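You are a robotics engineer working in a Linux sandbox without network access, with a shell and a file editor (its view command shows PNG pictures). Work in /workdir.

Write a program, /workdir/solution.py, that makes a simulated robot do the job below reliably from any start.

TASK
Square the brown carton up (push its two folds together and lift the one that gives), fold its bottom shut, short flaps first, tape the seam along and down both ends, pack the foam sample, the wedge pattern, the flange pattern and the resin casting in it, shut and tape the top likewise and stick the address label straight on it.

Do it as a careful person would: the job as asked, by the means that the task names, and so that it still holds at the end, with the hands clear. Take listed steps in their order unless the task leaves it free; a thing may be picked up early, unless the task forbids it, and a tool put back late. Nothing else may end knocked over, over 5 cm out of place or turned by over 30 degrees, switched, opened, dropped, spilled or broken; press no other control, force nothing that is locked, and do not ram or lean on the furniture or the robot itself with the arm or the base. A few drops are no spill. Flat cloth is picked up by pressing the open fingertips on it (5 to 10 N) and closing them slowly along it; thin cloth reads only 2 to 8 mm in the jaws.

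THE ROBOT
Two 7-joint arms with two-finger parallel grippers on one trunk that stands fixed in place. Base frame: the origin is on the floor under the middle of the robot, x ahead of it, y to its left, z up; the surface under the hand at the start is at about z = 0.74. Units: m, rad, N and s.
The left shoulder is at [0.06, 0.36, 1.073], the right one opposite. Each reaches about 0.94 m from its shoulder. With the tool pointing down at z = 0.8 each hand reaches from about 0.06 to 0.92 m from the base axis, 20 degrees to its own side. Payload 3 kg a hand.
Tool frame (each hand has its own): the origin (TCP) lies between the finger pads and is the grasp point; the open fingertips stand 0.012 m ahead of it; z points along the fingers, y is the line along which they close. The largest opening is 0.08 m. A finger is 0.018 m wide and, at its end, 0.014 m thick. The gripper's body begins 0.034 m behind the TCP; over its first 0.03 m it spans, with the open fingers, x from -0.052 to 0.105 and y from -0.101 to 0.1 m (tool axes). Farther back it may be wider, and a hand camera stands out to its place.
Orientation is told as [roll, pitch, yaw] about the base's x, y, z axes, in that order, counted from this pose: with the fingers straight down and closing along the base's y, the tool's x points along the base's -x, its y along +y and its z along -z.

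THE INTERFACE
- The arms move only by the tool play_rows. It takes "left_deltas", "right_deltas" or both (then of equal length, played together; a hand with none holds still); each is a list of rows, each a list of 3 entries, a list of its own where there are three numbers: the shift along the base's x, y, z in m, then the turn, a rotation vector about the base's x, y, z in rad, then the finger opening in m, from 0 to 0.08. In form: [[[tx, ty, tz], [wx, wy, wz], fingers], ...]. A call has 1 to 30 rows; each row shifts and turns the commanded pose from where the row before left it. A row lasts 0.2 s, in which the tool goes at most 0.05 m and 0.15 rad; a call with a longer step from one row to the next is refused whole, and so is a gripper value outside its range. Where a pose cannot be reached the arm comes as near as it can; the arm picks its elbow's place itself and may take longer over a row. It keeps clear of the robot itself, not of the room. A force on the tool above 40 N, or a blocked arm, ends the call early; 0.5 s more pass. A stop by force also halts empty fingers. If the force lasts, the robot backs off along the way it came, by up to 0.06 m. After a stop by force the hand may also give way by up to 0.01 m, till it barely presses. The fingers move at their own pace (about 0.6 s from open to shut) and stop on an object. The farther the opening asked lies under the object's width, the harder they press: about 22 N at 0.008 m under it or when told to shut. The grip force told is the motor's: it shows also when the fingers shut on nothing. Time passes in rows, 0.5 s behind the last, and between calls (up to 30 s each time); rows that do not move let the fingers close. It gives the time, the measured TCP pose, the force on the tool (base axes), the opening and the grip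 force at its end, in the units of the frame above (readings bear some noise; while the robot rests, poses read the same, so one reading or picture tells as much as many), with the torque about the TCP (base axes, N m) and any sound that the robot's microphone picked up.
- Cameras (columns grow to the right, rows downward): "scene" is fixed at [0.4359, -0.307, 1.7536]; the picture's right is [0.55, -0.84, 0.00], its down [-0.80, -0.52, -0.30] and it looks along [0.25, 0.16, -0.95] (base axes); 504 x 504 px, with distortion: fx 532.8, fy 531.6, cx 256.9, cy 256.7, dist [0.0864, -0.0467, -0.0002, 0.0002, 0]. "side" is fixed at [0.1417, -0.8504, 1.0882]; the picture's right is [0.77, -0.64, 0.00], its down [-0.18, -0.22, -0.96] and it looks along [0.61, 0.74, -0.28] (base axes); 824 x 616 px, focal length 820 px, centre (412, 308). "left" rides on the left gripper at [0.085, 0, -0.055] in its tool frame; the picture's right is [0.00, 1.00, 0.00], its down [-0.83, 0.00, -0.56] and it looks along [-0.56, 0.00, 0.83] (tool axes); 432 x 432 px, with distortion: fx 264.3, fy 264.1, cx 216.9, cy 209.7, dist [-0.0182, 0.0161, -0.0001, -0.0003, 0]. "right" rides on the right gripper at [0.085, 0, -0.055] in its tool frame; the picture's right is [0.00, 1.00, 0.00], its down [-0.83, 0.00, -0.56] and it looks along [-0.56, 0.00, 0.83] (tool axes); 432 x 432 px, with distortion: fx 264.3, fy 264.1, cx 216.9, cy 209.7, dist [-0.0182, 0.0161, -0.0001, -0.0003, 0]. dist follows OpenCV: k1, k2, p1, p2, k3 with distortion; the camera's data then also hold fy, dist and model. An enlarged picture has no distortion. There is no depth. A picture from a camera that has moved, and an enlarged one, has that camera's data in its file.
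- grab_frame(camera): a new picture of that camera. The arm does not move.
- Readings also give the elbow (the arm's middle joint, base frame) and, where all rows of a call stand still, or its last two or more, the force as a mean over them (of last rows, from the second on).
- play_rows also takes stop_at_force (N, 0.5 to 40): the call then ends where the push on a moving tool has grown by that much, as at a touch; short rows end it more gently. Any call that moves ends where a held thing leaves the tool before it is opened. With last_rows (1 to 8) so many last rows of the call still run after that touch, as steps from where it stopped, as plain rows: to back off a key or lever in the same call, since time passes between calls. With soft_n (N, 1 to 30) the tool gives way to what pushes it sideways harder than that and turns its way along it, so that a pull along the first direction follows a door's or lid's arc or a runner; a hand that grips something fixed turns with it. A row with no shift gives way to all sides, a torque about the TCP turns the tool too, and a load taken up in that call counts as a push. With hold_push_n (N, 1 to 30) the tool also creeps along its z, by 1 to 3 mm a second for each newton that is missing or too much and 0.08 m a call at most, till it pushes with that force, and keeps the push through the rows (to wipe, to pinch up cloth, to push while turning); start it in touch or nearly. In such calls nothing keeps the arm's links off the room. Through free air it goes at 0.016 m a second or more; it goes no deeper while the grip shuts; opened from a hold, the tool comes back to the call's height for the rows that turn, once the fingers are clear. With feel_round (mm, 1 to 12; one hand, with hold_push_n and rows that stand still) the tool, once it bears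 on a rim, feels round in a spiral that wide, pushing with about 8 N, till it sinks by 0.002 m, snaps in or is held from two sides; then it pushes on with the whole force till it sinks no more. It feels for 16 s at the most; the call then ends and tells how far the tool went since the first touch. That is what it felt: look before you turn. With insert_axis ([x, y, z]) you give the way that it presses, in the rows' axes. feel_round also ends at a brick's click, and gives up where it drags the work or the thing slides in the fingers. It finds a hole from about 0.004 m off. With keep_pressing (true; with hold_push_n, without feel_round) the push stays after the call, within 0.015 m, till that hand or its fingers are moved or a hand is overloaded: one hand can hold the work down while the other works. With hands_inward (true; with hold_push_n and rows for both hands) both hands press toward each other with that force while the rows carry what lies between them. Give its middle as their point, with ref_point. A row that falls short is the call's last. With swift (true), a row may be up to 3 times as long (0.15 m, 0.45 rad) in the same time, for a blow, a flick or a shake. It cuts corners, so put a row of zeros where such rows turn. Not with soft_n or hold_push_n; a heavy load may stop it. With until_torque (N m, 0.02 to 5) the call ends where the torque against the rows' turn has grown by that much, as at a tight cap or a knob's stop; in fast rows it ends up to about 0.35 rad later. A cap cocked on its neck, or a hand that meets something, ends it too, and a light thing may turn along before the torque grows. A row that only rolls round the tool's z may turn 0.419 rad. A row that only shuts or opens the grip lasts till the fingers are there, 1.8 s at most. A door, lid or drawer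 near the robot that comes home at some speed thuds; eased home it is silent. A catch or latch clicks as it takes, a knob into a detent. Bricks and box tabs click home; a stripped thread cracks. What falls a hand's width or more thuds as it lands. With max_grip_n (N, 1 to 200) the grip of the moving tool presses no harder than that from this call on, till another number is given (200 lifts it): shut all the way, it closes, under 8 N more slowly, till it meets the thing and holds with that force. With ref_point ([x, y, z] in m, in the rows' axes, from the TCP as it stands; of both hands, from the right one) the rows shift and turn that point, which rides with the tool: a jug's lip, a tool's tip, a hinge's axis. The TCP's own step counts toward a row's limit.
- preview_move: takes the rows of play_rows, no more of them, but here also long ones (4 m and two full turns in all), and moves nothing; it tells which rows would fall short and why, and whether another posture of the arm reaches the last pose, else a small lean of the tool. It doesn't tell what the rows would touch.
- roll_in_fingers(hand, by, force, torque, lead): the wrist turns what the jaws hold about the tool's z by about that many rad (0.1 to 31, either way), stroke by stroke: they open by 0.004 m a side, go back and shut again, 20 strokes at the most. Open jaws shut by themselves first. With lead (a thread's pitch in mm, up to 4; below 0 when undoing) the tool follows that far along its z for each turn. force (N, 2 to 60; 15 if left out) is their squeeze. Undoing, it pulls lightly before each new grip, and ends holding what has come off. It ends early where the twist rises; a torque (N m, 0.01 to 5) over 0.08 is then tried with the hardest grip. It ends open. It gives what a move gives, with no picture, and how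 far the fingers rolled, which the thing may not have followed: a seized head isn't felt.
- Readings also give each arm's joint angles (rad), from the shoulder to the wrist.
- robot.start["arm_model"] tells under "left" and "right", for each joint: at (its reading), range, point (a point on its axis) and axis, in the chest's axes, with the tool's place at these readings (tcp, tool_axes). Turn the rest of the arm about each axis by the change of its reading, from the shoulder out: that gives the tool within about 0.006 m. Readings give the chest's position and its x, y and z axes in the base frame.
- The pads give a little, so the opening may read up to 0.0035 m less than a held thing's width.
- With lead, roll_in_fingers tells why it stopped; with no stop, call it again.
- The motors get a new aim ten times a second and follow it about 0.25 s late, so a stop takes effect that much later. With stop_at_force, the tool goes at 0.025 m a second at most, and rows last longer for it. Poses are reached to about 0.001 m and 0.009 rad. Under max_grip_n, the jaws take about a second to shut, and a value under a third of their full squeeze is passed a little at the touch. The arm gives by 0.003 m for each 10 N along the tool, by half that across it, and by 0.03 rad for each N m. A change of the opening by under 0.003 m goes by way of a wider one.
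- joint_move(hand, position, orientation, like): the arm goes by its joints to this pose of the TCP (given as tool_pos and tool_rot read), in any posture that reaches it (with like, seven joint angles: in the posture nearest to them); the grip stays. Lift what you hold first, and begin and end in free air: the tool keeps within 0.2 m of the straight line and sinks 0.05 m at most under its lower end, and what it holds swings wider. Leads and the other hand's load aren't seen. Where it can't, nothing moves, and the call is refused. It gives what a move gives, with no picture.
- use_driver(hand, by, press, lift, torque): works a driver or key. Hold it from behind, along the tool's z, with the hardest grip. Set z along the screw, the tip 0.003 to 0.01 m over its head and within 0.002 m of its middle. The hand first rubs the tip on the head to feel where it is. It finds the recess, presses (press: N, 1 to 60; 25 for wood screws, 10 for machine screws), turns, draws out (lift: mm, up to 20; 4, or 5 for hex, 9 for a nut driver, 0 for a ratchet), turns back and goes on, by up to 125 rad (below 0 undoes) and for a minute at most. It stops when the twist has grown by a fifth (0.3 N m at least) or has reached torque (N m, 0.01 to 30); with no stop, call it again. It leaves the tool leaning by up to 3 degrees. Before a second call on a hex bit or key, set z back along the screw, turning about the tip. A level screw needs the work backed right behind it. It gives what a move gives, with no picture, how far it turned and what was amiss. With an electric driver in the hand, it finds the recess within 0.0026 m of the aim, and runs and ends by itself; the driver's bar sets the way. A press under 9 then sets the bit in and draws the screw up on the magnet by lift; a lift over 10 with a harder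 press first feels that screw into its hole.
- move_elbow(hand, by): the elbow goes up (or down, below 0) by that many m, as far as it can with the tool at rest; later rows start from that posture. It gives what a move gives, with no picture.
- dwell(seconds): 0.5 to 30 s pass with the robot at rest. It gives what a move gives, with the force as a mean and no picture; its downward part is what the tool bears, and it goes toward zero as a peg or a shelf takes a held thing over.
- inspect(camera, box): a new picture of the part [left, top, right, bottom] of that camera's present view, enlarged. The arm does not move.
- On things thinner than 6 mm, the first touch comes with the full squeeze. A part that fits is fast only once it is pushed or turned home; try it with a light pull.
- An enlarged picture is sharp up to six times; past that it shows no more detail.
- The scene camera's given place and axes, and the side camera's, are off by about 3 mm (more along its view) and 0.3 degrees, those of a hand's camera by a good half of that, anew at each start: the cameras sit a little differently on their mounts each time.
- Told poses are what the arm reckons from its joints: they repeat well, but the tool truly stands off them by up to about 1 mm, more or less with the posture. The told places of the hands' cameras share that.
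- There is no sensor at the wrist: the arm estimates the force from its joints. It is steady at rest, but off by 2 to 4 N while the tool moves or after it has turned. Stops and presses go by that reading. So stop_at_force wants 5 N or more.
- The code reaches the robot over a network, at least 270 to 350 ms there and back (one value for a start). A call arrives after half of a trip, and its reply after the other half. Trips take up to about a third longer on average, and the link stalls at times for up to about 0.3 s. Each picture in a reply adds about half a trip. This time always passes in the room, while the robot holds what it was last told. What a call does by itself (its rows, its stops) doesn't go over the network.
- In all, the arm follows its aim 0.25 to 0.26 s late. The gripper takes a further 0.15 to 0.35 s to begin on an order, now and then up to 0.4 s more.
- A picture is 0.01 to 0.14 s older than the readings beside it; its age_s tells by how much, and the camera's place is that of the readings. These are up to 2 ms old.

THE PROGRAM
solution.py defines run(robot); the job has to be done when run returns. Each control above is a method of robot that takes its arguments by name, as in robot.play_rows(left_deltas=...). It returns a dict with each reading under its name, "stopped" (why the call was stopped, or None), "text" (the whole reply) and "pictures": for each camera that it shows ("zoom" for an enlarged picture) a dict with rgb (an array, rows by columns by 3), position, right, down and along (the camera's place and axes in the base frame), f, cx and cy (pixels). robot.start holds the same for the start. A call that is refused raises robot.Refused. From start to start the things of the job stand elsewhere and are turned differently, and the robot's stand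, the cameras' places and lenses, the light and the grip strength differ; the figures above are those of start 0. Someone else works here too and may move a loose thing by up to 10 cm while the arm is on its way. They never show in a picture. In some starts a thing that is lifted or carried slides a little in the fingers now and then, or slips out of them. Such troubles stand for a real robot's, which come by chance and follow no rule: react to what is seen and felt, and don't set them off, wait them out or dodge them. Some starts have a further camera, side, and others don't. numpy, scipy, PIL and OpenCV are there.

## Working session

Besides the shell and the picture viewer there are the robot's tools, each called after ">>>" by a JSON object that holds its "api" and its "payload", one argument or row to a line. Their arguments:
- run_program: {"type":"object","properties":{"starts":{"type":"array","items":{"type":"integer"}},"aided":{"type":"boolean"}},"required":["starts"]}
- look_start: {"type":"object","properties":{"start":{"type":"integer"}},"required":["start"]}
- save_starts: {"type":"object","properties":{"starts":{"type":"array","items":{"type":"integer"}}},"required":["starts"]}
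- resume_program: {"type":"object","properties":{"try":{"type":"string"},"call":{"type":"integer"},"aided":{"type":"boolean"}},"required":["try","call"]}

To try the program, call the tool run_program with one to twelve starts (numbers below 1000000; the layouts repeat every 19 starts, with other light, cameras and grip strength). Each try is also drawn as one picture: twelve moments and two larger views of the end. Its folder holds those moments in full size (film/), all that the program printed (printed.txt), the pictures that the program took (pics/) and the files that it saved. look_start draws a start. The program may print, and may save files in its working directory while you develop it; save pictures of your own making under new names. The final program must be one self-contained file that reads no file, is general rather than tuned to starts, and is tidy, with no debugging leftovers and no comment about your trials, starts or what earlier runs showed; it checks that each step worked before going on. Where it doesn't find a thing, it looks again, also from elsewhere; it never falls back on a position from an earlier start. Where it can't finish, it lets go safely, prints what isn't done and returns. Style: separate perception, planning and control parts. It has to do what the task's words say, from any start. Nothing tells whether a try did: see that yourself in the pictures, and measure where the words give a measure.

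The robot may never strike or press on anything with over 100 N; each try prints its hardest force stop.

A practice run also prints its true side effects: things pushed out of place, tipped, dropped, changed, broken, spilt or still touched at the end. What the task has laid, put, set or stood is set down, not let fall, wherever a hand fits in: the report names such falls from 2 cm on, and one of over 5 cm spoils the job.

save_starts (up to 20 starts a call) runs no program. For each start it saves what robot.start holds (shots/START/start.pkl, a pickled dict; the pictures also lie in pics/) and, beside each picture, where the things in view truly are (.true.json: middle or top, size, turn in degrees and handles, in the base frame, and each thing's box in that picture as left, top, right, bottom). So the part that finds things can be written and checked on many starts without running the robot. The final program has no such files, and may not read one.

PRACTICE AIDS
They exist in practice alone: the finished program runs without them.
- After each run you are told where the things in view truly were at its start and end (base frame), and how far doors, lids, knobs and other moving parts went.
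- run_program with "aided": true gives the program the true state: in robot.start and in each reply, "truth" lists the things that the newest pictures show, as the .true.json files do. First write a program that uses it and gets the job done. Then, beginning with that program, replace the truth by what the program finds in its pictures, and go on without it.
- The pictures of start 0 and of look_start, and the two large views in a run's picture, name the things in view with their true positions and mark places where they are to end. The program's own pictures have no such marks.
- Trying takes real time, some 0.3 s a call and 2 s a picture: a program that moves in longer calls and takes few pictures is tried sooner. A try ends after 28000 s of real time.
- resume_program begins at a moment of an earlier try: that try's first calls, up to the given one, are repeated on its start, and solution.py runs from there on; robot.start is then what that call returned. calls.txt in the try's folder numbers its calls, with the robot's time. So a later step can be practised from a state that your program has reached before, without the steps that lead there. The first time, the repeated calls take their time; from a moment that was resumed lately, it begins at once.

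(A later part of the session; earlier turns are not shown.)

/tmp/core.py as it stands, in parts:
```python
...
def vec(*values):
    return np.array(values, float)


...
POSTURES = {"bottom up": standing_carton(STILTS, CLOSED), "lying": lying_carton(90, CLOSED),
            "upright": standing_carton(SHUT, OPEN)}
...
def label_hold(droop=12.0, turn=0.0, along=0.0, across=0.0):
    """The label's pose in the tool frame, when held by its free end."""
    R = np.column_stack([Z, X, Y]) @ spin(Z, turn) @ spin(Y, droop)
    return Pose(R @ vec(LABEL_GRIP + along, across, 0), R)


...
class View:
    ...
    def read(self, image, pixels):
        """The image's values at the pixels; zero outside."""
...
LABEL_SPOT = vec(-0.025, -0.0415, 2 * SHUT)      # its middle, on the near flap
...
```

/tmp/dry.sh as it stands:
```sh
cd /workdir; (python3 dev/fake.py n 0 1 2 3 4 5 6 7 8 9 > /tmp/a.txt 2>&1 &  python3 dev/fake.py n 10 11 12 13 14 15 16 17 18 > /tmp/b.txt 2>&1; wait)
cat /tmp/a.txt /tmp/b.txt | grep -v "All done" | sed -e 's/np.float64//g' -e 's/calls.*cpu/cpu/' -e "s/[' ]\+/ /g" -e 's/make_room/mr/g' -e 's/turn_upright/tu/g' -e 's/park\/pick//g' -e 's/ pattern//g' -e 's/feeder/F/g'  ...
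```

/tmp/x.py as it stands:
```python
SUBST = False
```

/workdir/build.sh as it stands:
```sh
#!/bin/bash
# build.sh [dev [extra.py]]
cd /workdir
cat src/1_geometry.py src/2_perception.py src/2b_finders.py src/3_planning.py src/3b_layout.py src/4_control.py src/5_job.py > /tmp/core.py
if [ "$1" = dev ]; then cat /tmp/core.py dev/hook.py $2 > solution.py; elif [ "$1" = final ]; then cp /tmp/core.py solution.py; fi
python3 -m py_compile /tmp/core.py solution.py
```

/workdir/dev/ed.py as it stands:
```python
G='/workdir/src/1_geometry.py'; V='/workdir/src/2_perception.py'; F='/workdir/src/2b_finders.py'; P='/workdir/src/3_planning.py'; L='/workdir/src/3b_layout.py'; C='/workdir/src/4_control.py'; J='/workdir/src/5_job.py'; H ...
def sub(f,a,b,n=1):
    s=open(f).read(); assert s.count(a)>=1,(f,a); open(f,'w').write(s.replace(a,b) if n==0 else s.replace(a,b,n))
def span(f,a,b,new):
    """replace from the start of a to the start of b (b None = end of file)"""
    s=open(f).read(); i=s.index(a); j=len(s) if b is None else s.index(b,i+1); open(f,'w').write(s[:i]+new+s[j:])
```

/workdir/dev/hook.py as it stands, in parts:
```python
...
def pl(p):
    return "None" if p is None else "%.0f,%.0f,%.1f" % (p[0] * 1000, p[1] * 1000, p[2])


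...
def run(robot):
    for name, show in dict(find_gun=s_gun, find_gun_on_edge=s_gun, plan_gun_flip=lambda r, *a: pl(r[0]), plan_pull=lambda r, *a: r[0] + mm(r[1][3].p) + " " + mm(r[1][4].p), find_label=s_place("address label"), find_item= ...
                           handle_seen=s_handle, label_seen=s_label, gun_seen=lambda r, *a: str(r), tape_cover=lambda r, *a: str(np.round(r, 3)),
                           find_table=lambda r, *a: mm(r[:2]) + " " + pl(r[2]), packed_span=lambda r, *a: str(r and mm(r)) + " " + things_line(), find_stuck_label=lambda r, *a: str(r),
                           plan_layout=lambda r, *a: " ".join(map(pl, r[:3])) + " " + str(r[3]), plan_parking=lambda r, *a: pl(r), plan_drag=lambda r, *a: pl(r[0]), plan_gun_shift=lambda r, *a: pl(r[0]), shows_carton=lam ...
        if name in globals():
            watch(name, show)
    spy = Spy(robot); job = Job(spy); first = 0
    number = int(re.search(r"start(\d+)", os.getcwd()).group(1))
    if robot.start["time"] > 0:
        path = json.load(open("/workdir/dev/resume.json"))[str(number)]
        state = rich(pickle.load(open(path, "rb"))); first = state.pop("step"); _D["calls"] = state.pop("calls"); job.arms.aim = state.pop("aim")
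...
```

```bash
cd /workdir && sed -n 30,89p dev/fake.py
```

```text
                if KINEMATICS:
                    s.q[h],e,a=KIN[h].ik(p,R,s.q[h],it=25)
                    if e+0.2*a>0.004:
                        key=w+' '+h[0]; s.notes[key]=max(s.notes.get(key,(0,)),(round(e+0.2*a,3),s.calls,k,str(np.round(p,2)),str(np.round(s.q[h],1))))
                s.poses.append((w,h,Pose(p,R,g)))
        s.t+=n*0.2+0.85; return s.reply()
    def preview_move(s,**k): return s.reply()
    def move_elbow(s,**k): return s.reply()
    def joint_move(s,hand,position,orientation,like):
        p=np.array(position); R=Rotation.from_euler('xyz',orientation).as_matrix()@DOWN
        s.q[hand],e,a=KIN[hand].ik(p,R,like,it=100); s.cmd[hand]=p,R; s.t+=4; s.notes['jm']=s.notes.get('jm',0)+1
        if e+0.2*a>0.004: s.notes['JM '+s.where()+hand]=e
        return s.reply()
def dry(i,verbose=False):
    L=LAY[i]; robot=Fake(i); G=globals(); W={'angle':2,'flaps':np.zeros(4),'stage':0,'taped':False}
    class J(Job):
        def look(self,*hands): robot.t+=0.6*len(hands or HANDS); return [type('V',(),{'hide':lambda *a,**k:0})()]*len(hands or HANDS)
        def still_there(self,angle): self.look(); W['next']=sys._getframe(1).f_locals.get('lift') is not None; return True
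        def see_carton(self,height,*stages):
            self.arms.travel(carton_view_poses(self.carton,height)); self.look(); w=robot.where(); k=W[w]=W.get(w,-1)+1
            if 'square_up' in w: return 0,vec(68 if W.get('next') else 2),None
            if 'stand_up' in w: return (1,vec(68),None) if k==0 else (0,vec(90),None)
            if 'fold' in w: return 0,vec(*[stages[0][1][j] for j in(0,1,3)][k%3]),None
            if 'flare' in w: return 0,vec(*(OPEN,OPEN,FLARED)[min(k,2)]),None
            if 'turn_up' in w and 'shut' not in w: return k%2,None,None
            if 'flare' in w: return 0,vec(*(OPEN,FLARED)[k]),None
            if 'taped' in w: return 0,None,k%2
            return 0,vec(*CLOSED),None
        def pick(self,name,plan):
            for h in HANDS: robot.hold[h]=self.items[name][0].width
            if verbose: print('  pick',name,vec(*self.items[name][1]))
            g=Job.pick(self,name,plan)
            if g is None or g.room<0.004: robot.notes['grasp '+name+robot.where()]=g and round(g.room,3)
            return g
        def put_down(self,hand,pose): robot.notes['parked']=robot.notes.get('parked','')+hand[0]; Job.put_down(self,hand,pose)
        def pull(self,name,boxes):
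            item,place=self.items[name]; h,poses=plan_pull(item,place,self.table,boxes); self.arms.move(h,*poses); d=poses[4].p-poses[3].p; self.items[name]=item,place.moved(*d[:2]); robot.notes['pull '+name]=h,d.round(2),round(hand_room(h,poses[3],boxes),3)
        def take_gun(self): robot.hold['right']=0.022; Job.take_gun(self)
    G.update(find_flat_carton=lambda *a:Found(Place(*L['carton']),vec(2),1),find_gun=lambda *a:Found(Place(L['gun'][0],L['gun'][1],wrap(L['gun'][2])),1,1),find_label=lambda *a:Place(*L['label']),
      find_item=lambda v,item,near=None,area=None:Found(near or Place(*L['items'][[n for n in ITEMS if ITEMS[n] is item][0]]),(),1),find_table=lambda *a:Table(*L['table'][:2],Place(0.755,-.377,-12) if i==5 else Place(XE[i]+0.46,-0.3,0)),
      handle_at=lambda *a:1,handle_seen=lambda *a:np.zeros(3),gun_seen=lambda *a:None,tape_cover=lambda v,*a:(v,.04,.04),locate=lambda v,c,s,st,near,**k:Found(near,st[0],1),packed_span=lambda *a:(0,0.03) if 'stow' in robot.poses[-40][0] else None,
      label_seen=lambda *a:label_hold(),find_stuck_label=lambda *a:vec(0,0,0))
    t0=time.process_time(); j=J(robot); j.run()
    gaps={}
    boxes=dict(zip(['board']*7+['feeder','gun','gun','gun'],[None]*11)); fx=j.fixtures(); groups={'board':fx[:-5],'feeder':fx[-5:-3],'gun':fx[-3:]}
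    for w,h,P in robot.poses:
        pts=P.carry(hand_skin()[::2])
        if pts[:,2].min()>1.1: continue
        for n,b in groups.items():
            if (n=='gun' and '_gun' in w) or (n=='gun' and 'lay_tape' in w) or(n=='feeder' and 'take_label' in w): continue
            c=clearance(pts,b)
            if c<0.01: k=n+':'+w.split('/')[0]+h[0]; gaps[k]=min(gaps.get(k,1),round(float(c),3))
    f=lambda p:'%.3f,%.3f,%d'%tuple(p)
    print(i,'t%.0f calls %d cpu %.0f'%(robot.t,robot.calls,time.process_time()-t0),'S',f(j.layout.squaring),'M',f(j.layout.turning),j.layout.cramped,'W',f(j.layout.work),'L',f(j.carton),gaps,{k:v for k,v in robot.notes.items() if not isinstance(v,tuple)})
    for k,v in robot.notes.items():
        if isinstance(v,tuple): print('    ',k,*v)
    return j,robot
if __name__=='__main__':
    KINEMATICS=sys.argv[1]=='k'
    for i in map(int,sys.argv[2:]): dry(i)
```

```bash
cd /workdir && python3 - <<'E'
exec(open('/workdir/dev/ed.py').read())
f='/workdir/dev/fake.py'
sub(f,"return k%2,None,None","return 0,None,k")
sub(f,"label_seen=lambda *a:label_hold(),","label_seen=lambda *a:label_hold(),find_posture=lambda k,near:(list(POSTURES)[min(k,2)],near),")
sub(f,"find_stuck_label=lambda *a:vec(0,0,0)","find_stuck_label=lambda *a:LABEL_SPOT*(1,1,0)")
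sub(H,'find_stuck_label=lambda r, *a: str(r),','find_stuck_label=lambda r, *a: str(r), find_posture=lambda r, *a: r[0] + " " + pl(r[1]),')
E
./build.sh dev /tmp/x.py; bash /tmp/dry.sh 2>&1 | cut -c1-260 | tail -22
```

```text
0 t693 cpu 8 S 560,-210,-92 M 555,-165,-97 True W 580,-120,-107 L 575,-285,-100 {} { parked : lll }
1 t672 cpu 7 S 510,-195,-99 M 560,-180,-97 True W 580,-120,-107 L 580,-120,-107 { F:mrl : 008} { parked : ll }
2 t704 cpu 11 S 530,-240,-92 M 505,-285,-97 True W 565,-135,-107 L 530,-300,-100 { F:mrl : 009} { parked : lll }
3 t663 cpu 10 S 605,-240,-92 M 560,-210,-97 False W 580,-120,-107 L 575,-150,-100 { F:mrl : 005} { parked : lll , grasp foam samplemr/ : (001)}
4 t651 cpu 9 S 605,-240,-92 M 575,-210,-97 False W 580,-120,-107 L 575,-150,-100 {} { parked : ll }
5 t703 cpu 8 S 560,-270,-92 M 485,-285,-97 True W 565,-120,-107 L 545,-180,-100 { F:stand_upl : 009, F:packl : 0.01} { parked : lll }
6 t693 cpu 11 S 500,-240,-92 M 500,-180,-97 True W 565,-135,-107 L 560,-180,-100 {} { parked : lll }
7 t643 cpu 10 S 605,-240,-92 M 575,-210,-97 False W 580,-120,-107 L 580,-120,-107 {} { parked : ll }
8 t647 cpu 9 S 610,-240,-92 M 605,-210,-97 False W 605,-120,-107 L 605,-120,-107 {} { parked : ll }
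9 t704 cpu 12 S 515,-240,-92 M 500,-270,-97 True W 565,-120,-107 L 560,-165,-100 {} { parked : lll , grasp foam samplemr/ : None}
 pull foam sample left [-0.08 0. 0. ] 016
10 t655 cpu 6 S 610,-240,-92 M 605,-210,-97 False W 605,-120,-107 L 605,-120,-107 { F:mrr : 008} { parked : lr }
11 t692 cpu 12 S 605,-240,-92 M 575,-210,-97 False W 580,-120,-107 L 560,-255,-100 {} { parked : lll }
12 t715 cpu 9 S 605,-225,-92 M 545,-210,-97 True W 580,-120,-107 L 530,-225,-100 { F:mrl : 007} { parked : ll }
13 t685 cpu 12 S 575,-270,-92 M 515,-240,-97 True W 565,-120,-107 L 565,-120,-107 {} { parked : lll }
14 t685 cpu 9 S 610,-240,-92 M 605,-210,-97 False W 605,-120,-107 L 610,-150,-100 { F:mrr : 008} { parked : lrl , grasp wedgemr/ : (0.0)}
15 t722 cpu 15 S 605,-225,-99 M 560,-210,-97 True W 580,-120,-107 L 580,-120,-107 { F:mrl : 009} { parked : lllrl }
16 t670 cpu 6 S 610,-240,-92 M 605,-210,-97 False W 605,-120,-107 L 610,-180,-100 {} { parked : lll }
17 t681 cpu 7 S 545,-240,-92 M 485,-225,-97 True W 565,-135,-107 L 545,-225,-100 {} { parked : ll }
18 t655 cpu 8 S 560,-195,-99 M 560,-210,-97 True W 580,-120,-107 L 580,-120,-107 {} { parked : l }
```

>>> {"api": "run_program", "payload": {
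  "starts": [40,43,47,48,52,54,55,42,44,53,56,41],
  "aided": true
}}

```text
start 40: the program ran to its end; ended at 1127 s after 419 calls; force stops 1, the hardest at 40 N; side effects: none; picture: runs/055_start40/film.png
truly, at the start (base frame, m): brown carton middle [0.575, -0.267, 0.742], turned -74.0 degrees; foam sample middle [0.578, -0.088, 0.755], turned 130.0 degrees; brown carton inside top [0.534, -0.279, 0.823], turned -74.0 degrees; wedge pattern middle [0.528, 0.148, 0.753], turned -8.0 degrees; flange pattern middle [0.616, 0.056, 0.755], turned 151.0 degrees; resin casting middle [0.466, -0.011, 0.757], turned 108.0 degrees; address label middle [0.729, -0.019, 0.815], turned -61.0 degrees; label feeder middle [0.751, -0.006, 0.777], turned -61.0 degrees; brown carton back bottom flap middle [0.532, -0.445, 0.751], turned to 0.0 degrees (shut 90.0, open 0.0); brown carton front bottom flap middle [0.489, -0.291, 0.742], turned to 0.0 degrees (shut 90.0, open 0.0); brown carton left bottom flap middle [0.485, -0.261, 0.748], turned to 0.0 degrees (shut 90.0, open 0.0); brown carton back wall middle [0.618, -0.421, 0.751], turned to 178.0 degrees (shut 90.0, open 0.0); brown carton left wall middle [0.566, -0.238, 0.748], turned to 2.0 degrees (shut 90.0, open 0.0); brown carton right bottom flap middle [0.544, -0.473, 0.745], turned to -0.0 degrees (shut 90.0, open 0.0); brown carton right wall middle [0.626, -0.45, 0.745], turned to 2.0 degrees (shut 90.0, open 0.0); brown carton left top flap middle [0.648, -0.215, 0.748], turned to 0.0 degrees (shut 90.0, open 0.0)
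truly, at the end (base frame, m): brown carton middle [0.625, -0.309, 0.79], turned -101.0 degrees; address label middle [0.506, -0.262, 0.84], turned 170.0 degrees; brown carton right top flap middle [0.531, -0.365, 0.834], turned to 89.9 degrees (shut 90.0, open 0.0); brown carton left top flap middle [0.558, -0.225, 0.834], turned to 89.9 degrees (shut 90.0, open 0.0); brown carton back top flap middle [0.504, -0.288, 0.838], turned to 90.2 degrees (shut 90.0, open 0.0); brown carton right wall middle [0.524, -0.405, 0.79], turned to 89.6 degrees (shut 90.0, open 0.0); brown carton left wall middle [0.565, -0.185, 0.79], turned to 89.6 degrees (shut 90.0, open 0.0); brown carton front top flap middle [0.585, -0.302, 0.838], turned to 90.2 degrees (shut 90.0, open 0.0); brown carton back wall middle [0.464, -0.28, 0.79], turned to 90.4 degrees (shut 90.0, open 0.0)
truly, parts that move: brown carton back bottom flap turns from 90 (shut) to 0 (open) degrees: 0 at the start, -0.4 to 90.3 on the way, 90 at the end; brown carton front bottom flap turns from 90 (shut) to 0 (open) degrees: 0 at the start, 0 to 90.3 on the way, 90 at the end; brown carton left bottom flap turns from 90 (shut) to 0 (open) degrees: 0 at the start, 0 to 114.4 on the way, 89.7 at the end; brown carton back wall turns from 90 (shut) to 0 (open) degrees: 178 at the start, 89.8 to 178 on the way, 90.4 at the end; brown carton left wall turns from 90 (shut) to 0 (open) degrees: 2 at the start, 2 to 90.2 on the way, 89.6 at the end; brown carton right bottom flap turns from 90 (shut) to 0 (open) degrees: -0 at the start, -0 to 118.2 on the way, 89.7 at the end; brown carton right wall turns from 90 (shut) to 0 (open) degrees: 2 at the start, 2 to 90.2 on the way, 89.6 at the end; brown carton left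 top flap turns from 90 (shut) to 0 (open) degrees: 0 at the start, -0.5 to 111.4 on the way, 89.9 at the end
Could not tape the bottom: the tape is not on all the way
Could not tape the bottom: the tape is not on all the way
Could not tape the top: the tape is not on all the way
Could not press the label down: stopped in row 24 (right hand): the force on the tool passed its limit at 40 N (the readings are from after the stop); the commanded pose is now the measured one
All done.

start 43: the program ran to its end; ended at 802 s after 298 calls; force stops 0; side effects: none; picture: runs/055_start43/film.png
truly, at the start (base frame, m): brown carton middle [0.485, -0.348, 0.742], turned -88.0 degrees; foam sample middle [0.446, -0.087, 0.755], turned 122.0 degrees; brown carton inside top [0.443, -0.35, 0.823], turned -88.0 degrees; wedge pattern middle [0.425, 0.083, 0.753], turned 77.0 degrees; flange pattern middle [0.553, 0.13, 0.755], turned -100.0 degrees; resin casting middle [0.587, -0.048, 0.757], turned 71.0 degrees; address label middle [0.675, 0.038, 0.815], turned -87.0 degrees; brown carton back wall middle [0.491, -0.508, 0.751], turned to 178.0 degrees (shut 90.0, open 0.0); brown carton back top flap middle [0.58, -0.505, 0.751], turned to 0.0 degrees (shut 90.0, open 0.0); brown carton right wall middle [0.493, -0.538, 0.745], turned to 2.0 degrees (shut 90.0, open 0.0); brown carton back bottom flap middle [0.403, -0.511, 0.751], turned to 0.0 degrees (shut 90.0, open 0.0); brown carton right top flap middle [0.577, -0.535, 0.745], turned to -0.0 degrees (shut 90.0, open 0.0); brown carton right bottom flap middle [0.408, -0.541, 0.745], turned to -0.0 degrees (shut 90.0, open 0.0); brown carton left wall middle [0.484, -0.318, 0.748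], turned to 2.0 degrees (shut 90.0, open 0.0); brown carton front top flap middle [0.574, -0.345, 0.742], turned to 0.0 degrees (shut 90.0, open 0.0); brown carton front bottom flap middle [0.397, -0.352, 0.742], turned to 0.0 degrees (shut 90.0, open 0.0)
truly, at the end (base frame, m): brown carton middle [0.64, -0.192, 0.79], turned -100.0 degrees; foam sample middle [0.566, -0.096, 0.762], turned -12.0 degrees; brown carton inside top [0.559, -0.177, 0.748], turned -100.0 degrees; wedge pattern middle [0.543, -0.247, 0.76], turned 29.0 degrees; flange pattern middle [0.533, -0.203, 0.762], turned -109.0 degrees; resin casting middle [0.549, -0.152, 0.763], turned -10.0 degrees; address label middle [0.523, -0.147, 0.84], turned 171.0 degrees; brown carton right top flap middle [0.546, -0.248, 0.834], turned to 89.9 degrees (shut 90.0, open 0.0); brown carton left top flap middle [0.572, -0.109, 0.834], turned to 89.9 degrees (shut 90.0, open 0.0); brown carton back top flap middle [0.518, -0.172, 0.838], turned to 90.2 degrees (shut 90.0, open 0.0); brown carton right wall middle [0.539, -0.289, 0.79], turned to 89.1 degrees (shut 90.0, open 0.0); brown carton left wall middle [0.579, -0.068, 0.79], turned to 89.1 degrees (shut 90.0, open 0.0); brown carton front top flap middle [0.6, -0.185, 0.838], turned to 90.2 degrees (shut 90.0, open 0.0); brown carton back wall middle [0.478, -0.165, 0.79], turned to 90.9 degrees (shut 90.0, open 0.0); brown carton right bottom flap middle [0.546, -0.248, 0.745], turned to 89.7 degrees (shut 90.0, open 0.0); brown carton left bottom flap middle [0.572, -0.109, 0.745], turned to 89.7 degrees (shut 90.0, open 0.0)
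truly, parts that move: brown carton back wall turns from 90 (shut) to 0 (open) degrees: 178 at the start, 89.9 to 178 on the way, 90.9 at the end; brown carton back top flap turns from 90 (shut) to 0 (open) degrees: 0 at the start, -45 to 90.3 on the way, 90.2 at the end; brown carton right wall turns from 90 (shut) to 0 (open) degrees: 2 at the start, 2 to 90.1 on the way, 89.1 at the end; brown carton back bottom flap turns from 90 (shut) to 0 (open) degrees: 0 at the start, -1.4 to 90.3 on the way, 90 at the end; brown carton right top flap turns from 90 (shut) to 0 (open) degrees: -0 at the start, -0 to 116.4 on the way, 89.9 at the end; brown carton right bottom flap turns from 90 (shut) to 0 (open) degrees: -0 at the start, -0 to 115.1 on the way, 89.7 at the end; brown carton left wall turns from 90 (shut) to 0 (open) degrees: 2 at the start, 2 to 90.1 on the way, 89.1 at the end; brown carton front top flap turns from 90 (shut) to 0 (open) degrees: 0 at the start, -31.2 to 90.3 on the way, 90.2 at the end
All done.

start 47: the program ran to its end; ended at 947 s after 354 calls; force stops 1, the hardest at 40 N; side effects: none; picture: runs/055_start47/film.png
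truly, at the start (base frame, m): brown carton middle [0.62, -0.256, 0.742], turned -110.0 degrees; foam sample middle [0.598, 0.046, 0.755], turned -85.0 degrees; brown carton inside top [0.58, -0.242, 0.823], turned -110.0 degrees; wedge pattern middle [0.682, 0.179, 0.753], turned 58.0 degrees; flange pattern middle [0.506, 0.059, 0.755], turned 170.0 degrees; resin casting middle [0.402, 0.1, 0.757], turned 73.0 degrees; address label middle [0.705, 0.04, 0.815], turned -90.0 degrees; brown carton back bottom flap middle [0.482, -0.376, 0.751], turned to 0.0 degrees (shut 90.0, open 0.0); brown carton front bottom flap middle [0.536, -0.226, 0.742], turned to 0.0 degrees (shut 90.0, open 0.0); brown carton right bottom flap middle [0.476, -0.406, 0.745], turned to -0.0 degrees (shut 90.0, open 0.0); brown carton left bottom flap middle [0.55, -0.199, 0.748], turned to 0.0 degrees (shut 90.0, open 0.0); brown carton back wall middle [0.566, -0.406, 0.751], turned to 178.0 degrees (shut 90.0, open 0.0); brown carton left wall middle [0.63, -0.228, 0.748], turned to 2.0 degrees (shut 90.0, open 0.0); brown carton back top flap middle [0.65, -0.436, 0.751], turned to 0.0 degrees (shut 90.0, open 0.0); brown carton front top flap middle [0.704, -0.286, 0.742], turned to 0.0 degrees (shut 90.0, open 0.0); brown carton left top flap middle [0.71, -0.256, 0.748], turned to 0.0 degrees (shut 90.0, open 0.0)
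truly, at the end (base frame, m): brown carton middle [0.654, -0.178, 0.79], turned -100.0 degrees; address label middle [0.537, -0.13, 0.84], turned 171.0 degrees; brown carton right top flap middle [0.56, -0.234, 0.834], turned to 89.9 degrees (shut 90.0, open 0.0); brown carton left top flap middle [0.587, -0.094, 0.834], turned to 89.9 degrees (shut 90.0, open 0.0); brown carton back top flap middle [0.533, -0.158, 0.838], turned to 90.2 degrees (shut 90.0, open 0.0); brown carton right wall middle [0.554, -0.274, 0.79], turned to 88.9 degrees (shut 90.0, open 0.0); brown carton left wall middle [0.594, -0.054, 0.79], turned to 88.9 degrees (shut 90.0, open 0.0); brown carton front top flap middle [0.614, -0.17, 0.838], turned to 90.2 degrees (shut 90.0, open 0.0); brown carton back wall middle [0.493, -0.151, 0.79], turned to 91.1 degrees (shut 90.0, open 0.0); brown carton back bottom flap middle [0.533, -0.158, 0.742], turned to 90.0 degrees (shut 90.0, open 0.0); label feeder middle [0.73, 0.04, 0.777], turned -90.0 degrees; brown carton front bottom flap middle [0.614, -0.17, 0.742], turned to 90.0 degrees (shut 90.0, open 0.0); red tape gun middle [0.576, -0.58, 0.767], turned 110.0 degrees
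truly, parts that move: brown carton back bottom flap turns from 90 (shut) to 0 (open) degrees: 0 at the start, -0.4 to 90.3 on the way, 90 at the end; brown carton front bottom flap turns from 90 (shut) to 0 (open) degrees: 0 at the start, 0 to 90.3 on the way, 90 at the end; brown carton right bottom flap turns from 90 (shut) to 0 (open) degrees: -0 at the start, -0 to 121.6 on the way, 89.7 at the end; brown carton left bottom flap turns from 90 (shut) to 0 (open) degrees: 0 at the start, 0 to 113.9 on the way, 89.7 at the end; brown carton back wall turns from 90 (shut) to 0 (open) degrees: 178 at the start, 89.1 to 178 on the way, 91.1 at the end; brown carton left wall turns from 90 (shut) to 0 (open) degrees: 2 at the start, 2 to 90.9 on the way, 88.9 at the end; brown carton back top flap turns from 90 (shut) to 0 (open) degrees: 0 at the start, -52.5 to 90.3 on the way, 90.2 at the end; brown carton front top flap turns from 90 (shut) to 0 (open) degrees: 0 at the start, -33.6 to 90.3 on the way, 90.2 at the end
Could not pack the foam sample: stopped in row 7 (left hand): the held thing left the tool; the commanded pose is now the measured one
Could not tape the top: the tape is not on all the way
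Could not tape the top: stopped in row 12 (right hand): the held thing left the tool; the commanded pose is now the measured one
Could not press the label down: stopped in row 18 (right hand): the force on the tool passed its limit at 40 N (the readings are from after the stop); the commanded pose is now the measured one
All done.

start 48: the program ran to its end; ended at 703 s after 278 calls; force stops 0; side effects: none; picture: runs/055_start48/film.png
truly, at the start (base frame, m): brown carton middle [0.693, -0.219, 0.742], turned -98.0 degrees; foam sample middle [0.825, -0.072, 0.755], turned 148.0 degrees; brown carton inside top [0.651, -0.213, 0.823], turned -98.0 degrees; wedge pattern middle [0.658, 0.228, 0.753], turned 134.0 degrees; flange pattern middle [0.791, 0.065, 0.755], turned 145.0 degrees; resin casting middle [0.632, -0.018, 0.757], turned 147.0 degrees; address label middle [0.885, 0.073, 0.815], turned -94.0 degrees; brown carton front bottom flap middle [0.605, -0.207, 0.742], turned to 0.0 degrees (shut 90.0, open 0.0); brown carton back bottom flap middle [0.582, -0.365, 0.751], turned to 0.0 degrees (shut 90.0, open 0.0); brown carton left bottom flap middle [0.613, -0.177, 0.748], turned to 0.0 degrees (shut 90.0, open 0.0); brown carton right bottom flap middle [0.581, -0.395, 0.745], turned to -0.0 degrees (shut 90.0, open 0.0); brown carton back wall middle [0.669, -0.378, 0.751], turned to 178.0 degrees (shut 90.0, open 0.0); brown carton left wall middle [0.697, -0.19, 0.748], turned to 2.0 degrees (shut 90.0, open 0.0); brown carton right wall middle [0.665, -0.408, 0.745], turned to 2.0 degrees (shut 90.0, open 0.0); brown carton left top flap middle [0.781, -0.202, 0.748], turned to 0.0 degrees (shut 90.0, open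 0.0); brown carton front top flap middle [0.781, -0.232, 0.742], turned to 0.0 degrees (shut 90.0, open 0.0)
truly, at the end (base frame, m): brown carton middle [0.535, -0.099, 0.869], turned -107.0 degrees; foam sample middle [0.56, 0.118, 0.755], turned 90.0 degrees; brown carton inside top [0.613, -0.123, 0.911], turned -107.0 degrees; wedge pattern middle [0.658, 0.228, 0.753], turned 134.0 degrees; flange pattern middle [0.791, 0.065, 0.755], turned 145.0 degrees; resin casting middle [0.682, 0.121, 0.757], turned -180.0 degrees; address label middle [0.885, 0.073, 0.815], turned -94.0 degrees; red tape gun middle [0.724, -0.68, 0.769], turned 4.0 degrees; brown carton left bottom flap middle [0.633, -0.055, 0.913], turned to 90.0 degrees (shut 90.0, open 0.0); brown carton front bottom flap middle [0.574, -0.111, 0.917], turned to 90.2 degrees (shut 90.0, open 0.0); brown carton left wall middle [0.646, -0.017, 0.869], turned to 89.4 degrees (shut 90.0, open 0.0); brown carton back bottom flap middle [0.652, -0.136, 0.917], turned to 90.3 degrees (shut 90.0, open 0.0); brown carton right bottom flap middle [0.592, -0.192, 0.913], turned to 90.0 degrees (shut 90.0, open 0.0)
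truly, parts that move: brown carton front bottom flap turns from 90 (shut) to 0 (open) degrees: 0 at the start, 0 to 90.3 on the way, 90.2 at the end; brown carton back bottom flap turns from 90 (shut) to 0 (open) degrees: 0 at the start, -0.4 to 90.3 on the way, 90.3 at the end; brown carton left bottom flap turns from 90 (shut) to 0 (open) degrees: 0 at the start, 0 to 115.9 on the way, 90 at the end; brown carton right bottom flap turns from 90 (shut) to 0 (open) degrees: -0 at the start, -0 to 115.8 on the way, 90 at the end; brown carton back wall turns from 90 (shut) to 0 (open) degrees: 178 at the start, 89.8 to 178 on the way, 90.6 at the end; brown carton left wall turns from 90 (shut) to 0 (open) degrees: 2 at the start, 2 to 90.2 on the way, 89.4 at the end; brown carton right wall turns from 90 (shut) to 0 (open) degrees: 2 at the start, 2 to 90.2 on the way, 89.4 at the end; brown carton left top flap turns from 90 (shut) to 0 (open) degrees: 0 at the start, 0 to 0 on the way, -0 at the end
Could not fold the bottom shut: stopped in row 3 (left hand): the arm was blocked (hand on something outside); the commanded pose is now the measured one
Could not tape the bottom: a pose is out of reach
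Could not tape the bottom: a pose is out of reach
Could not tape the bottom: a pose is out of reach
Could not tape the bottom: a pose is out of reach
Could not tape the bottom: a pose is out of reach
Could not tape the bottom: a pose is out of reach
Not done: tape the bottom; turn the carton upright; open the top wide; pack the foam sample; pack the wedge pattern; pack the flange pattern; pack the resin casting; fold the top shut; tape the top; stick the label on; press the label down

start 52: the program ran to its end; ended at 1083 s after 417 calls; force stops 0; side effects: none; picture: runs/055_start52/film.png
truly, at the start (base frame, m): brown carton middle [0.7, -0.22, 0.742], turned -90.0 degrees; foam sample middle [0.7, 0.036, 0.755], turned -180.0 degrees; brown carton inside top [0.658, -0.22, 0.823], turned -90.0 degrees; wedge pattern middle [0.571, -0.074, 0.753], turned -175.0 degrees; flange pattern middle [0.815, -0.07, 0.755], turned -59.0 degrees; resin casting middle [0.661, 0.17, 0.757], turned 141.0 degrees; address label middle [0.855, 0.04, 0.815], turned -90.0 degrees; brown carton front bottom flap middle [0.611, -0.22, 0.742], turned to 0.0 degrees (shut 90.0, open 0.0); brown carton left bottom flap middle [0.615, -0.19, 0.748], turned to 0.0 degrees (shut 90.0, open 0.0); brown carton back bottom flap middle [0.611, -0.38, 0.751], turned to 0.0 degrees (shut 90.0, open 0.0); brown carton right bottom flap middle [0.615, -0.41, 0.745], turned to -0.0 degrees (shut 90.0, open 0.0); brown carton left wall middle [0.7, -0.19, 0.748], turned to 2.0 degrees (shut 90.0, open 0.0); brown carton back wall middle [0.7, -0.38, 0.751], turned to 178.0 degrees (shut 90.0, open 0.0); brown carton right wall middle [0.7, -0.41, 0.745], turned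 to 2.0 degrees (shut 90.0, open 0.0); brown carton left top flap middle [0.785, -0.19, 0.748], turned to 0.0 degrees (shut 90.0, open 0.0); brown carton front top flap middle [0.789, -0.22, 0.742], turned to 0.0 degrees (shut 90.0, open 0.0)
truly, at the end (base frame, m): brown carton middle [0.69, -0.163, 0.79], turned -101.0 degrees; foam sample middle [0.616, -0.066, 0.762], turned 167.0 degrees; wedge pattern middle [0.563, -0.222, 0.76], turned 168.0 degrees; address label middle [0.573, -0.116, 0.84], turned 170.0 degrees; brown carton right top flap middle [0.595, -0.218, 0.834], turned to 89.9 degrees (shut 90.0, open 0.0); brown carton left top flap middle [0.623, -0.079, 0.834], turned to 89.9 degrees (shut 90.0, open 0.0); brown carton back top flap middle [0.569, -0.141, 0.838], turned to 90.2 degrees (shut 90.0, open 0.0); brown carton right wall middle [0.587, -0.258, 0.79], turned to 89.3 degrees (shut 90.0, open 0.0); brown carton left wall middle [0.631, -0.039, 0.79], turned to 89.3 degrees (shut 90.0, open 0.0); brown carton front top flap middle [0.65, -0.155, 0.838], turned to 90.2 degrees (shut 90.0, open 0.0); brown carton back wall middle [0.529, -0.133, 0.79], turned to 90.7 degrees (shut 90.0, open 0.0); brown carton right bottom flap middle [0.595, -0.218, 0.745], turned to 89.7 degrees (shut 90.0, open 0.0); brown carton back bottom flap middle [0.569, -0.141, 0.742], turned to 90.0 degrees (shut 90.0, open 0.0); brown carton front bottom flap middle [0.65, -0.155, 0.742], turned to 90.0 degrees (shut 90.0, open 0.0)
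truly, parts that move: brown carton front bottom flap turns from 90 (shut) to 0 (open) degrees: 0 at the start, 0 to 90.3 on the way, 90 at the end; brown carton left bottom flap turns from 90 (shut) to 0 (open) degrees: 0 at the start, 0 to 115 on the way, 89.7 at the end; brown carton back bottom flap turns from 90 (shut) to 0 (open) degrees: 0 at the start, -0.5 to 90.3 on the way, 90 at the end; brown carton right bottom flap turns from 90 (shut) to 0 (open) degrees: -0 at the start, -0 to 119.1 on the way, 89.7 at the end; brown carton left wall turns from 90 (shut) to 0 (open) degrees: 2 at the start, 2 to 90.8 on the way, 89.3 at the end; brown carton back wall turns from 90 (shut) to 0 (open) degrees: 178 at the start, 89.2 to 178 on the way, 90.7 at the end; brown carton right wall turns from 90 (shut) to 0 (open) degrees: 2 at the start, 2 to 90.8 on the way, 89.3 at the end; brown carton left top flap turns from 90 (shut) to 0 (open) degrees: 0 at the start, -0.5 to 108.7 on the way, 89.9 at the end
Could not tape the bottom: the tape is not on all the way
Could not tape the bottom: a pose is out of reach
Could not tape the bottom: a pose is out of reach
Could not tape the bottom: a pose is out of reach
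All done.

start 54: the program ran to its end; ended at 680 s after 270 calls; force stops 1, the hardest at 40 N; side effects: none; picture: runs/055_start54/film.png
truly, at the start (base frame, m): brown carton middle [0.693, -0.268, 0.742], turned -101.0 degrees; foam sample middle [0.665, -0.002, 0.755], turned 83.0 degrees; brown carton inside top [0.651, -0.26, 0.823], turned -101.0 degrees; wedge pattern middle [0.541, 0.074, 0.753], turned 79.0 degrees; flange pattern middle [0.729, 0.21, 0.755], turned 138.0 degrees; resin casting middle [0.575, -0.079, 0.757], turned 80.0 degrees; address label middle [0.873, 0.079, 0.815], turned -65.0 degrees; brown carton back bottom flap middle [0.575, -0.408, 0.751], turned to 0.0 degrees (shut 90.0, open 0.0); brown carton back wall middle [0.662, -0.425, 0.751], turned to 178.0 degrees (shut 90.0, open 0.0); brown carton right bottom flap middle [0.573, -0.438, 0.745], turned to -0.0 degrees (shut 90.0, open 0.0); brown carton front bottom flap middle [0.605, -0.251, 0.742], turned to 0.0 degrees (shut 90.0, open 0.0); brown carton left bottom flap middle [0.615, -0.222, 0.748], turned to 0.0 degrees (shut 90.0, open 0.0); brown carton right wall middle [0.656, -0.455, 0.745], turned to 2.0 degrees (shut 90.0, open 0.0); brown carton left wall middle [0.698, -0.239, 0.748], turned to 2.0 degrees (shut 90.0, open 0.0); brown carton back top flap middle [0.749, -0.442, 0.751], turned to 0.0 degrees (shut 90.0, open 0.0); brown carton right top flap middle [0.74, -0.471, 0.745], turned to -0.0 degrees (shut 90.0, open 0.0)
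truly, at the end (base frame, m): brown carton middle [0.529, -0.093, 0.869], turned -106.0 degrees; foam sample middle [0.68, 0.1, 0.755], turned 135.0 degrees; brown carton inside top [0.608, -0.116, 0.911], turned -106.0 degrees; wedge pattern middle [0.561, 0.121, 0.753], turned 90.0 degrees; flange pattern middle [0.729, 0.21, 0.755], turned 138.0 degrees; resin casting middle [0.581, 0.24, 0.757], turned 90.0 degrees; address label middle [0.873, 0.079, 0.815], turned -65.0 degrees; red tape gun middle [0.748, -0.674, 0.769], turned 15.0 degrees; brown carton left bottom flap middle [0.626, -0.051, 0.913], turned to 90.0 degrees (shut 90.0, open 0.0); brown carton front bottom flap middle [0.568, -0.105, 0.917], turned to 90.3 degrees (shut 90.0, open 0.0); brown carton left wall middle [0.639, -0.012, 0.869], turned to 87.6 degrees (shut 90.0, open 0.0); brown carton back bottom flap middle [0.645, -0.134, 0.917], turned to 90.3 degrees (shut 90.0, open 0.0); brown carton right bottom flap middle [0.588, -0.188, 0.913], turned to 90.0 degrees (shut 90.0, open 0.0); brown carton left top flap middle [0.639, -0.012, 0.784], turned to 0.0 degrees (shut 90.0, open 0.0); brown carton front top flap middle [0.53, -0.093, 0.78], turned to 1.1 degrees (shut 90.0, open 0.0)
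truly, parts that move: brown carton back bottom flap turns from 90 (shut) to 0 (open) degrees: 0 at the start, -0.8 to 90.3 on the way, 90.3 at the end; brown carton back wall turns from 90 (shut) to 0 (open) degrees: 178 at the start, 88.7 to 178 on the way, 92.4 at the end; brown carton right bottom flap turns from 90 (shut) to 0 (open) degrees: -0 at the start, -0 to 113.7 on the way, 90 at the end; brown carton front bottom flap turns from 90 (shut) to 0 (open) degrees: 0 at the start, 0 to 90.3 on the way, 90.3 at the end; brown carton left bottom flap turns from 90 (shut) to 0 (open) degrees: 0 at the start, 0 to 120.3 on the way, 90 at the end; brown carton right wall turns from 90 (shut) to 0 (open) degrees: 2 at the start, 2 to 91.3 on the way, 87.6 at the end; brown carton left wall turns from 90 (shut) to 0 (open) degrees: 2 at the start, 2 to 91.3 on the way, 87.6 at the end; brown carton back top flap turns from 90 (shut) to 0 (open) degrees: 0 at the start, 0 to 1.5 on the way, 1.5 at the end
Could not tape the bottom: a pose is out of reach
Could not tape the bottom: a pose is out of reach
Could not tape the bottom: a pose is out of reach
Could not tape the bottom: a pose is out of reach
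Could not tape the bottom: a pose is out of reach
Could not tape the bottom: a pose is out of reach
Not done: tape the bottom; turn the carton upright; open the top wide; pack the foam sample; pack the wedge pattern; pack the flange pattern; pack the resin casting; fold the top shut; tape the top; stick the label on; press the label down

start 55: the program ran to its end; ended at 810 s after 315 calls; force stops 0; side effects: none; picture: runs/055_start55/film.png
truly, at the start (base frame, m): brown carton middle [0.512, -0.209, 0.742], turned -76.0 degrees; foam sample middle [0.487, 0.183, 0.755], turned -133.0 degrees; brown carton inside top [0.471, -0.219, 0.823], turned -76.0 degrees; wedge pattern middle [0.456, 0.023, 0.753], turned 113.0 degrees; flange pattern middle [0.648, 0.163, 0.755], turned -16.0 degrees; resin casting middle [0.538, -0.013, 0.757], turned -109.0 degrees; address label middle [0.723, 0.022, 0.815], turned -74.0 degrees; brown carton back bottom flap middle [0.464, -0.386, 0.751], turned to 0.0 degrees (shut 90.0, open 0.0); brown carton front bottom flap middle [0.426, -0.23, 0.742], turned to 0.0 degrees (shut 90.0, open 0.0); brown carton back wall middle [0.55, -0.364, 0.751], turned to 178.0 degrees (shut 90.0, open 0.0); brown carton left bottom flap middle [0.423, -0.2, 0.748], turned to 0.0 degrees (shut 90.0, open 0.0); brown carton right bottom flap middle [0.475, -0.414, 0.745], turned to -0.0 degrees (shut 90.0, open 0.0); brown carton left wall middle [0.505, -0.18, 0.748], turned to 2.0 degrees (shut 90.0, open 0.0); brown carton right wall middle [0.557, -0.394, 0.745], turned to 2.0 degrees (shut 90.0, open 0.0); brown carton back top flap middle [0.637, -0.343, 0.751], turned to 0.0 degrees (shut 90.0, open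 0.0); brown carton front top flap middle [0.599, -0.188, 0.742], turned to 0.0 degrees (shut 90.0, open 0.0)
truly, at the end (base frame, m): brown carton middle [0.625, -0.237, 0.79], turned -101.0 degrees; foam sample middle [0.55, -0.139, 0.762], turned 168.0 degrees; brown carton inside top [0.545, -0.221, 0.748], turned -101.0 degrees; address label middle [0.509, -0.191, 0.84], turned 170.0 degrees; brown carton right top flap middle [0.531, -0.292, 0.834], turned to 89.9 degrees (shut 90.0, open 0.0); brown carton left top flap middle [0.558, -0.153, 0.834], turned to 89.9 degrees (shut 90.0, open 0.0); brown carton back top flap middle [0.504, -0.216, 0.838], turned to 90.2 degrees (shut 90.0, open 0.0); brown carton right wall middle [0.523, -0.332, 0.79], turned to 89.1 degrees (shut 90.0, open 0.0); brown carton left wall middle [0.565, -0.113, 0.79], turned to 89.1 degrees (shut 90.0, open 0.0); brown carton front top flap middle [0.585, -0.229, 0.838], turned to 90.2 degrees (shut 90.0, open 0.0); brown carton back wall middle [0.464, -0.208, 0.79], turned to 90.9 degrees (shut 90.0, open 0.0); brown carton right bottom flap middle [0.531, -0.292, 0.745], turned to 89.7 degrees (shut 90.0, open 0.0); brown carton back bottom flap middle [0.504, -0.216, 0.742], turned to 90.0 degrees (shut 90.0, open 0.0); label feeder middle [0.748, 0.029, 0.777], turned -74.0 degrees
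truly, parts that move: brown carton back bottom flap turns from 90 (shut) to 0 (open) degrees: 0 at the start, -0.3 to 90.3 on the way, 90 at the end; brown carton front bottom flap turns from 90 (shut) to 0 (open) degrees: 0 at the start, 0 to 90.3 on the way, 90 at the end; brown carton back wall turns from 90 (shut) to 0 (open) degrees: 178 at the start, 89.9 to 178 on the way, 90.9 at the end; brown carton left bottom flap turns from 90 (shut) to 0 (open) degrees: 0 at the start, 0 to 114.8 on the way, 89.7 at the end; brown carton right bottom flap turns from 90 (shut) to 0 (open) degrees: -0 at the start, -0 to 118.9 on the way, 89.7 at the end; brown carton left wall turns from 90 (shut) to 0 (open) degrees: 2 at the start, 2 to 90.1 on the way, 89.1 at the end; brown carton right wall turns from 90 (shut) to 0 (open) degrees: 2 at the start, 2 to 90.1 on the way, 89.1 at the end; brown carton back top flap turns from 90 (shut) to 0 (open) degrees: 0 at the start, -50.9 to 90.3 on the way, 90.2 at the end
Could not fold the top shut: a pose is out of reach
Could not fold the top shut: a pose is out of reach
All done.

start 42: the program ran to its end; ended at 900 s after 359 calls; force stops 1, the hardest at 40 N; side effects: none; picture: runs/055_start42/film.png
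truly, at the start (base frame, m): brown carton middle [0.644, -0.192, 0.742], turned -88.0 degrees; foam sample middle [0.602, 0.015, 0.755], turned -94.0 degrees; brown carton inside top [0.602, -0.194, 0.823], turned -88.0 degrees; wedge pattern middle [0.624, 0.224, 0.753], turned 60.0 degrees; flange pattern middle [0.521, 0.044, 0.755], turned 62.0 degrees; resin casting middle [0.609, 0.124, 0.757], turned -1.0 degrees; address label middle [0.832, 0.027, 0.815], turned -90.0 degrees; brown carton left bottom flap middle [0.558, -0.165, 0.748], turned to 0.0 degrees (shut 90.0, open 0.0); brown carton front bottom flap middle [0.556, -0.196, 0.742], turned to 0.0 degrees (shut 90.0, open 0.0); brown carton left wall middle [0.643, -0.162, 0.748], turned to 2.0 degrees (shut 90.0, open 0.0); brown carton back bottom flap middle [0.562, -0.355, 0.751], turned to 0.0 degrees (shut 90.0, open 0.0); brown carton right bottom flap middle [0.567, -0.385, 0.745], turned to -0.0 degrees (shut 90.0, open 0.0); brown carton back wall middle [0.651, -0.352, 0.751], turned to 178.0 degrees (shut 90.0, open 0.0); brown carton left top flap middle [0.728, -0.159, 0.748], turned to 0.0 degrees (shut 90.0, open 0.0); brown carton right wall middle [0.652, -0.382, 0.745], turned to 2.0 degrees (shut 90.0, open 0.0); brown carton front top flap middle [0.733, -0.189, 0.742], turned to 0.0 degrees (shut 90.0, open 0.0)
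truly, at the end (base frame, m): brown carton middle [0.655, -0.16, 0.79], turned -101.0 degrees; address label middle [0.539, -0.114, 0.84], turned 170.0 degrees; brown carton right top flap middle [0.56, -0.216, 0.834], turned to 89.9 degrees (shut 90.0, open 0.0); brown carton left top flap middle [0.589, -0.076, 0.834], turned to 89.9 degrees (shut 90.0, open 0.0); brown carton back top flap middle [0.534, -0.139, 0.838], turned to 90.2 degrees (shut 90.0, open 0.0); brown carton right wall middle [0.553, -0.256, 0.79], turned to 89.0 degrees (shut 90.0, open 0.0); brown carton left wall middle [0.596, -0.036, 0.79], turned to 89.0 degrees (shut 90.0, open 0.0); brown carton front top flap middle [0.615, -0.153, 0.838], turned to 90.2 degrees (shut 90.0, open 0.0); brown carton back wall middle [0.494, -0.131, 0.79], turned to 91.0 degrees (shut 90.0, open 0.0); brown carton back bottom flap middle [0.534, -0.139, 0.742], turned to 90.0 degrees (shut 90.0, open 0.0)
truly, parts that move: brown carton left bottom flap turns from 90 (shut) to 0 (open) degrees: 0 at the start, 0 to 117 on the way, 89.7 at the end; brown carton front bottom flap turns from 90 (shut) to 0 (open) degrees: 0 at the start, 0 to 90.3 on the way, 90 at the end; brown carton left wall turns from 90 (shut) to 0 (open) degrees: 2 at the start, 2 to 90 on the way, 89 at the end; brown carton back bottom flap turns from 90 (shut) to 0 (open) degrees: 0 at the start, -0.6 to 90.3 on the way, 90 at the end; brown carton right bottom flap turns from 90 (shut) to 0 (open) degrees: -0 at the start, -0 to 116 on the way, 89.7 at the end; brown carton back wall turns from 90 (shut) to 0 (open) degrees: 178 at the start, 90 to 178 on the way, 91 at the end; brown carton left top flap turns from 90 (shut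) to 0 (open) degrees: 0 at the start, 0 to 110.7 on the way, 89.9 at the end; brown carton right wall turns from 90 (shut) to 0 (open) degrees: 2 at the start, 2 to 90 on the way, 89 at the end
Could not pack the resin casting: there was no room to take it
Could not pack the resin casting: stopped in row 8 (left hand): the held thing left the tool; the commanded pose is now the measured one
Could not fold the top shut: a pose is out of reach
Could not fold the top shut: a pose is out of reach
Could not tape the top: the tape is not on all the way
All done.

start 44: the program ran to its end; ended at 960 s after 362 calls; force stops 0; side effects: none; picture: runs/055_start44/film.png
truly, at the start (base frame, m): brown carton middle [0.549, -0.25, 0.742], turned -64.0 degrees; foam sample middle [0.522, 0.171, 0.755], turned 31.0 degrees; brown carton inside top [0.511, -0.269, 0.823], turned -64.0 degrees; wedge pattern middle [0.499, 0.021, 0.753], turned 85.0 degrees; flange pattern middle [0.459, -0.069, 0.755], turned -179.0 degrees; resin casting middle [0.405, 0.018, 0.757], turned -61.0 degrees; address label middle [0.739, -0.031, 0.815], turned -112.0 degrees; brown carton left bottom flap middle [0.459, -0.261, 0.748], turned to 0.0 degrees (shut 90.0, open 0.0); brown carton front bottom flap middle [0.469, -0.29, 0.742], turned to 0.0 degrees (shut 90.0, open 0.0); brown carton left wall middle [0.535, -0.223, 0.748], turned to 2.0 degrees (shut 90.0, open 0.0); brown carton back bottom flap middle [0.54, -0.433, 0.751], turned to 0.0 degrees (shut 90.0, open 0.0); brown carton back wall middle [0.62, -0.393, 0.751], turned to 178.0 degrees (shut 90.0, open 0.0); brown carton right bottom flap middle [0.557, -0.458, 0.745], turned to -0.0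 degrees (shut 90.0, open 0.0); brown carton left top flap middle [0.611, -0.185, 0.748], turned to 0.0 degrees (shut 90.0, open 0.0); brown carton front top flap middle [0.628, -0.211, 0.742], turned to 0.0 degrees (shut 90.0, open 0.0); brown carton back top flap middle [0.699, -0.354, 0.751], turned to 0.0 degrees (shut 90.0, open 0.0)
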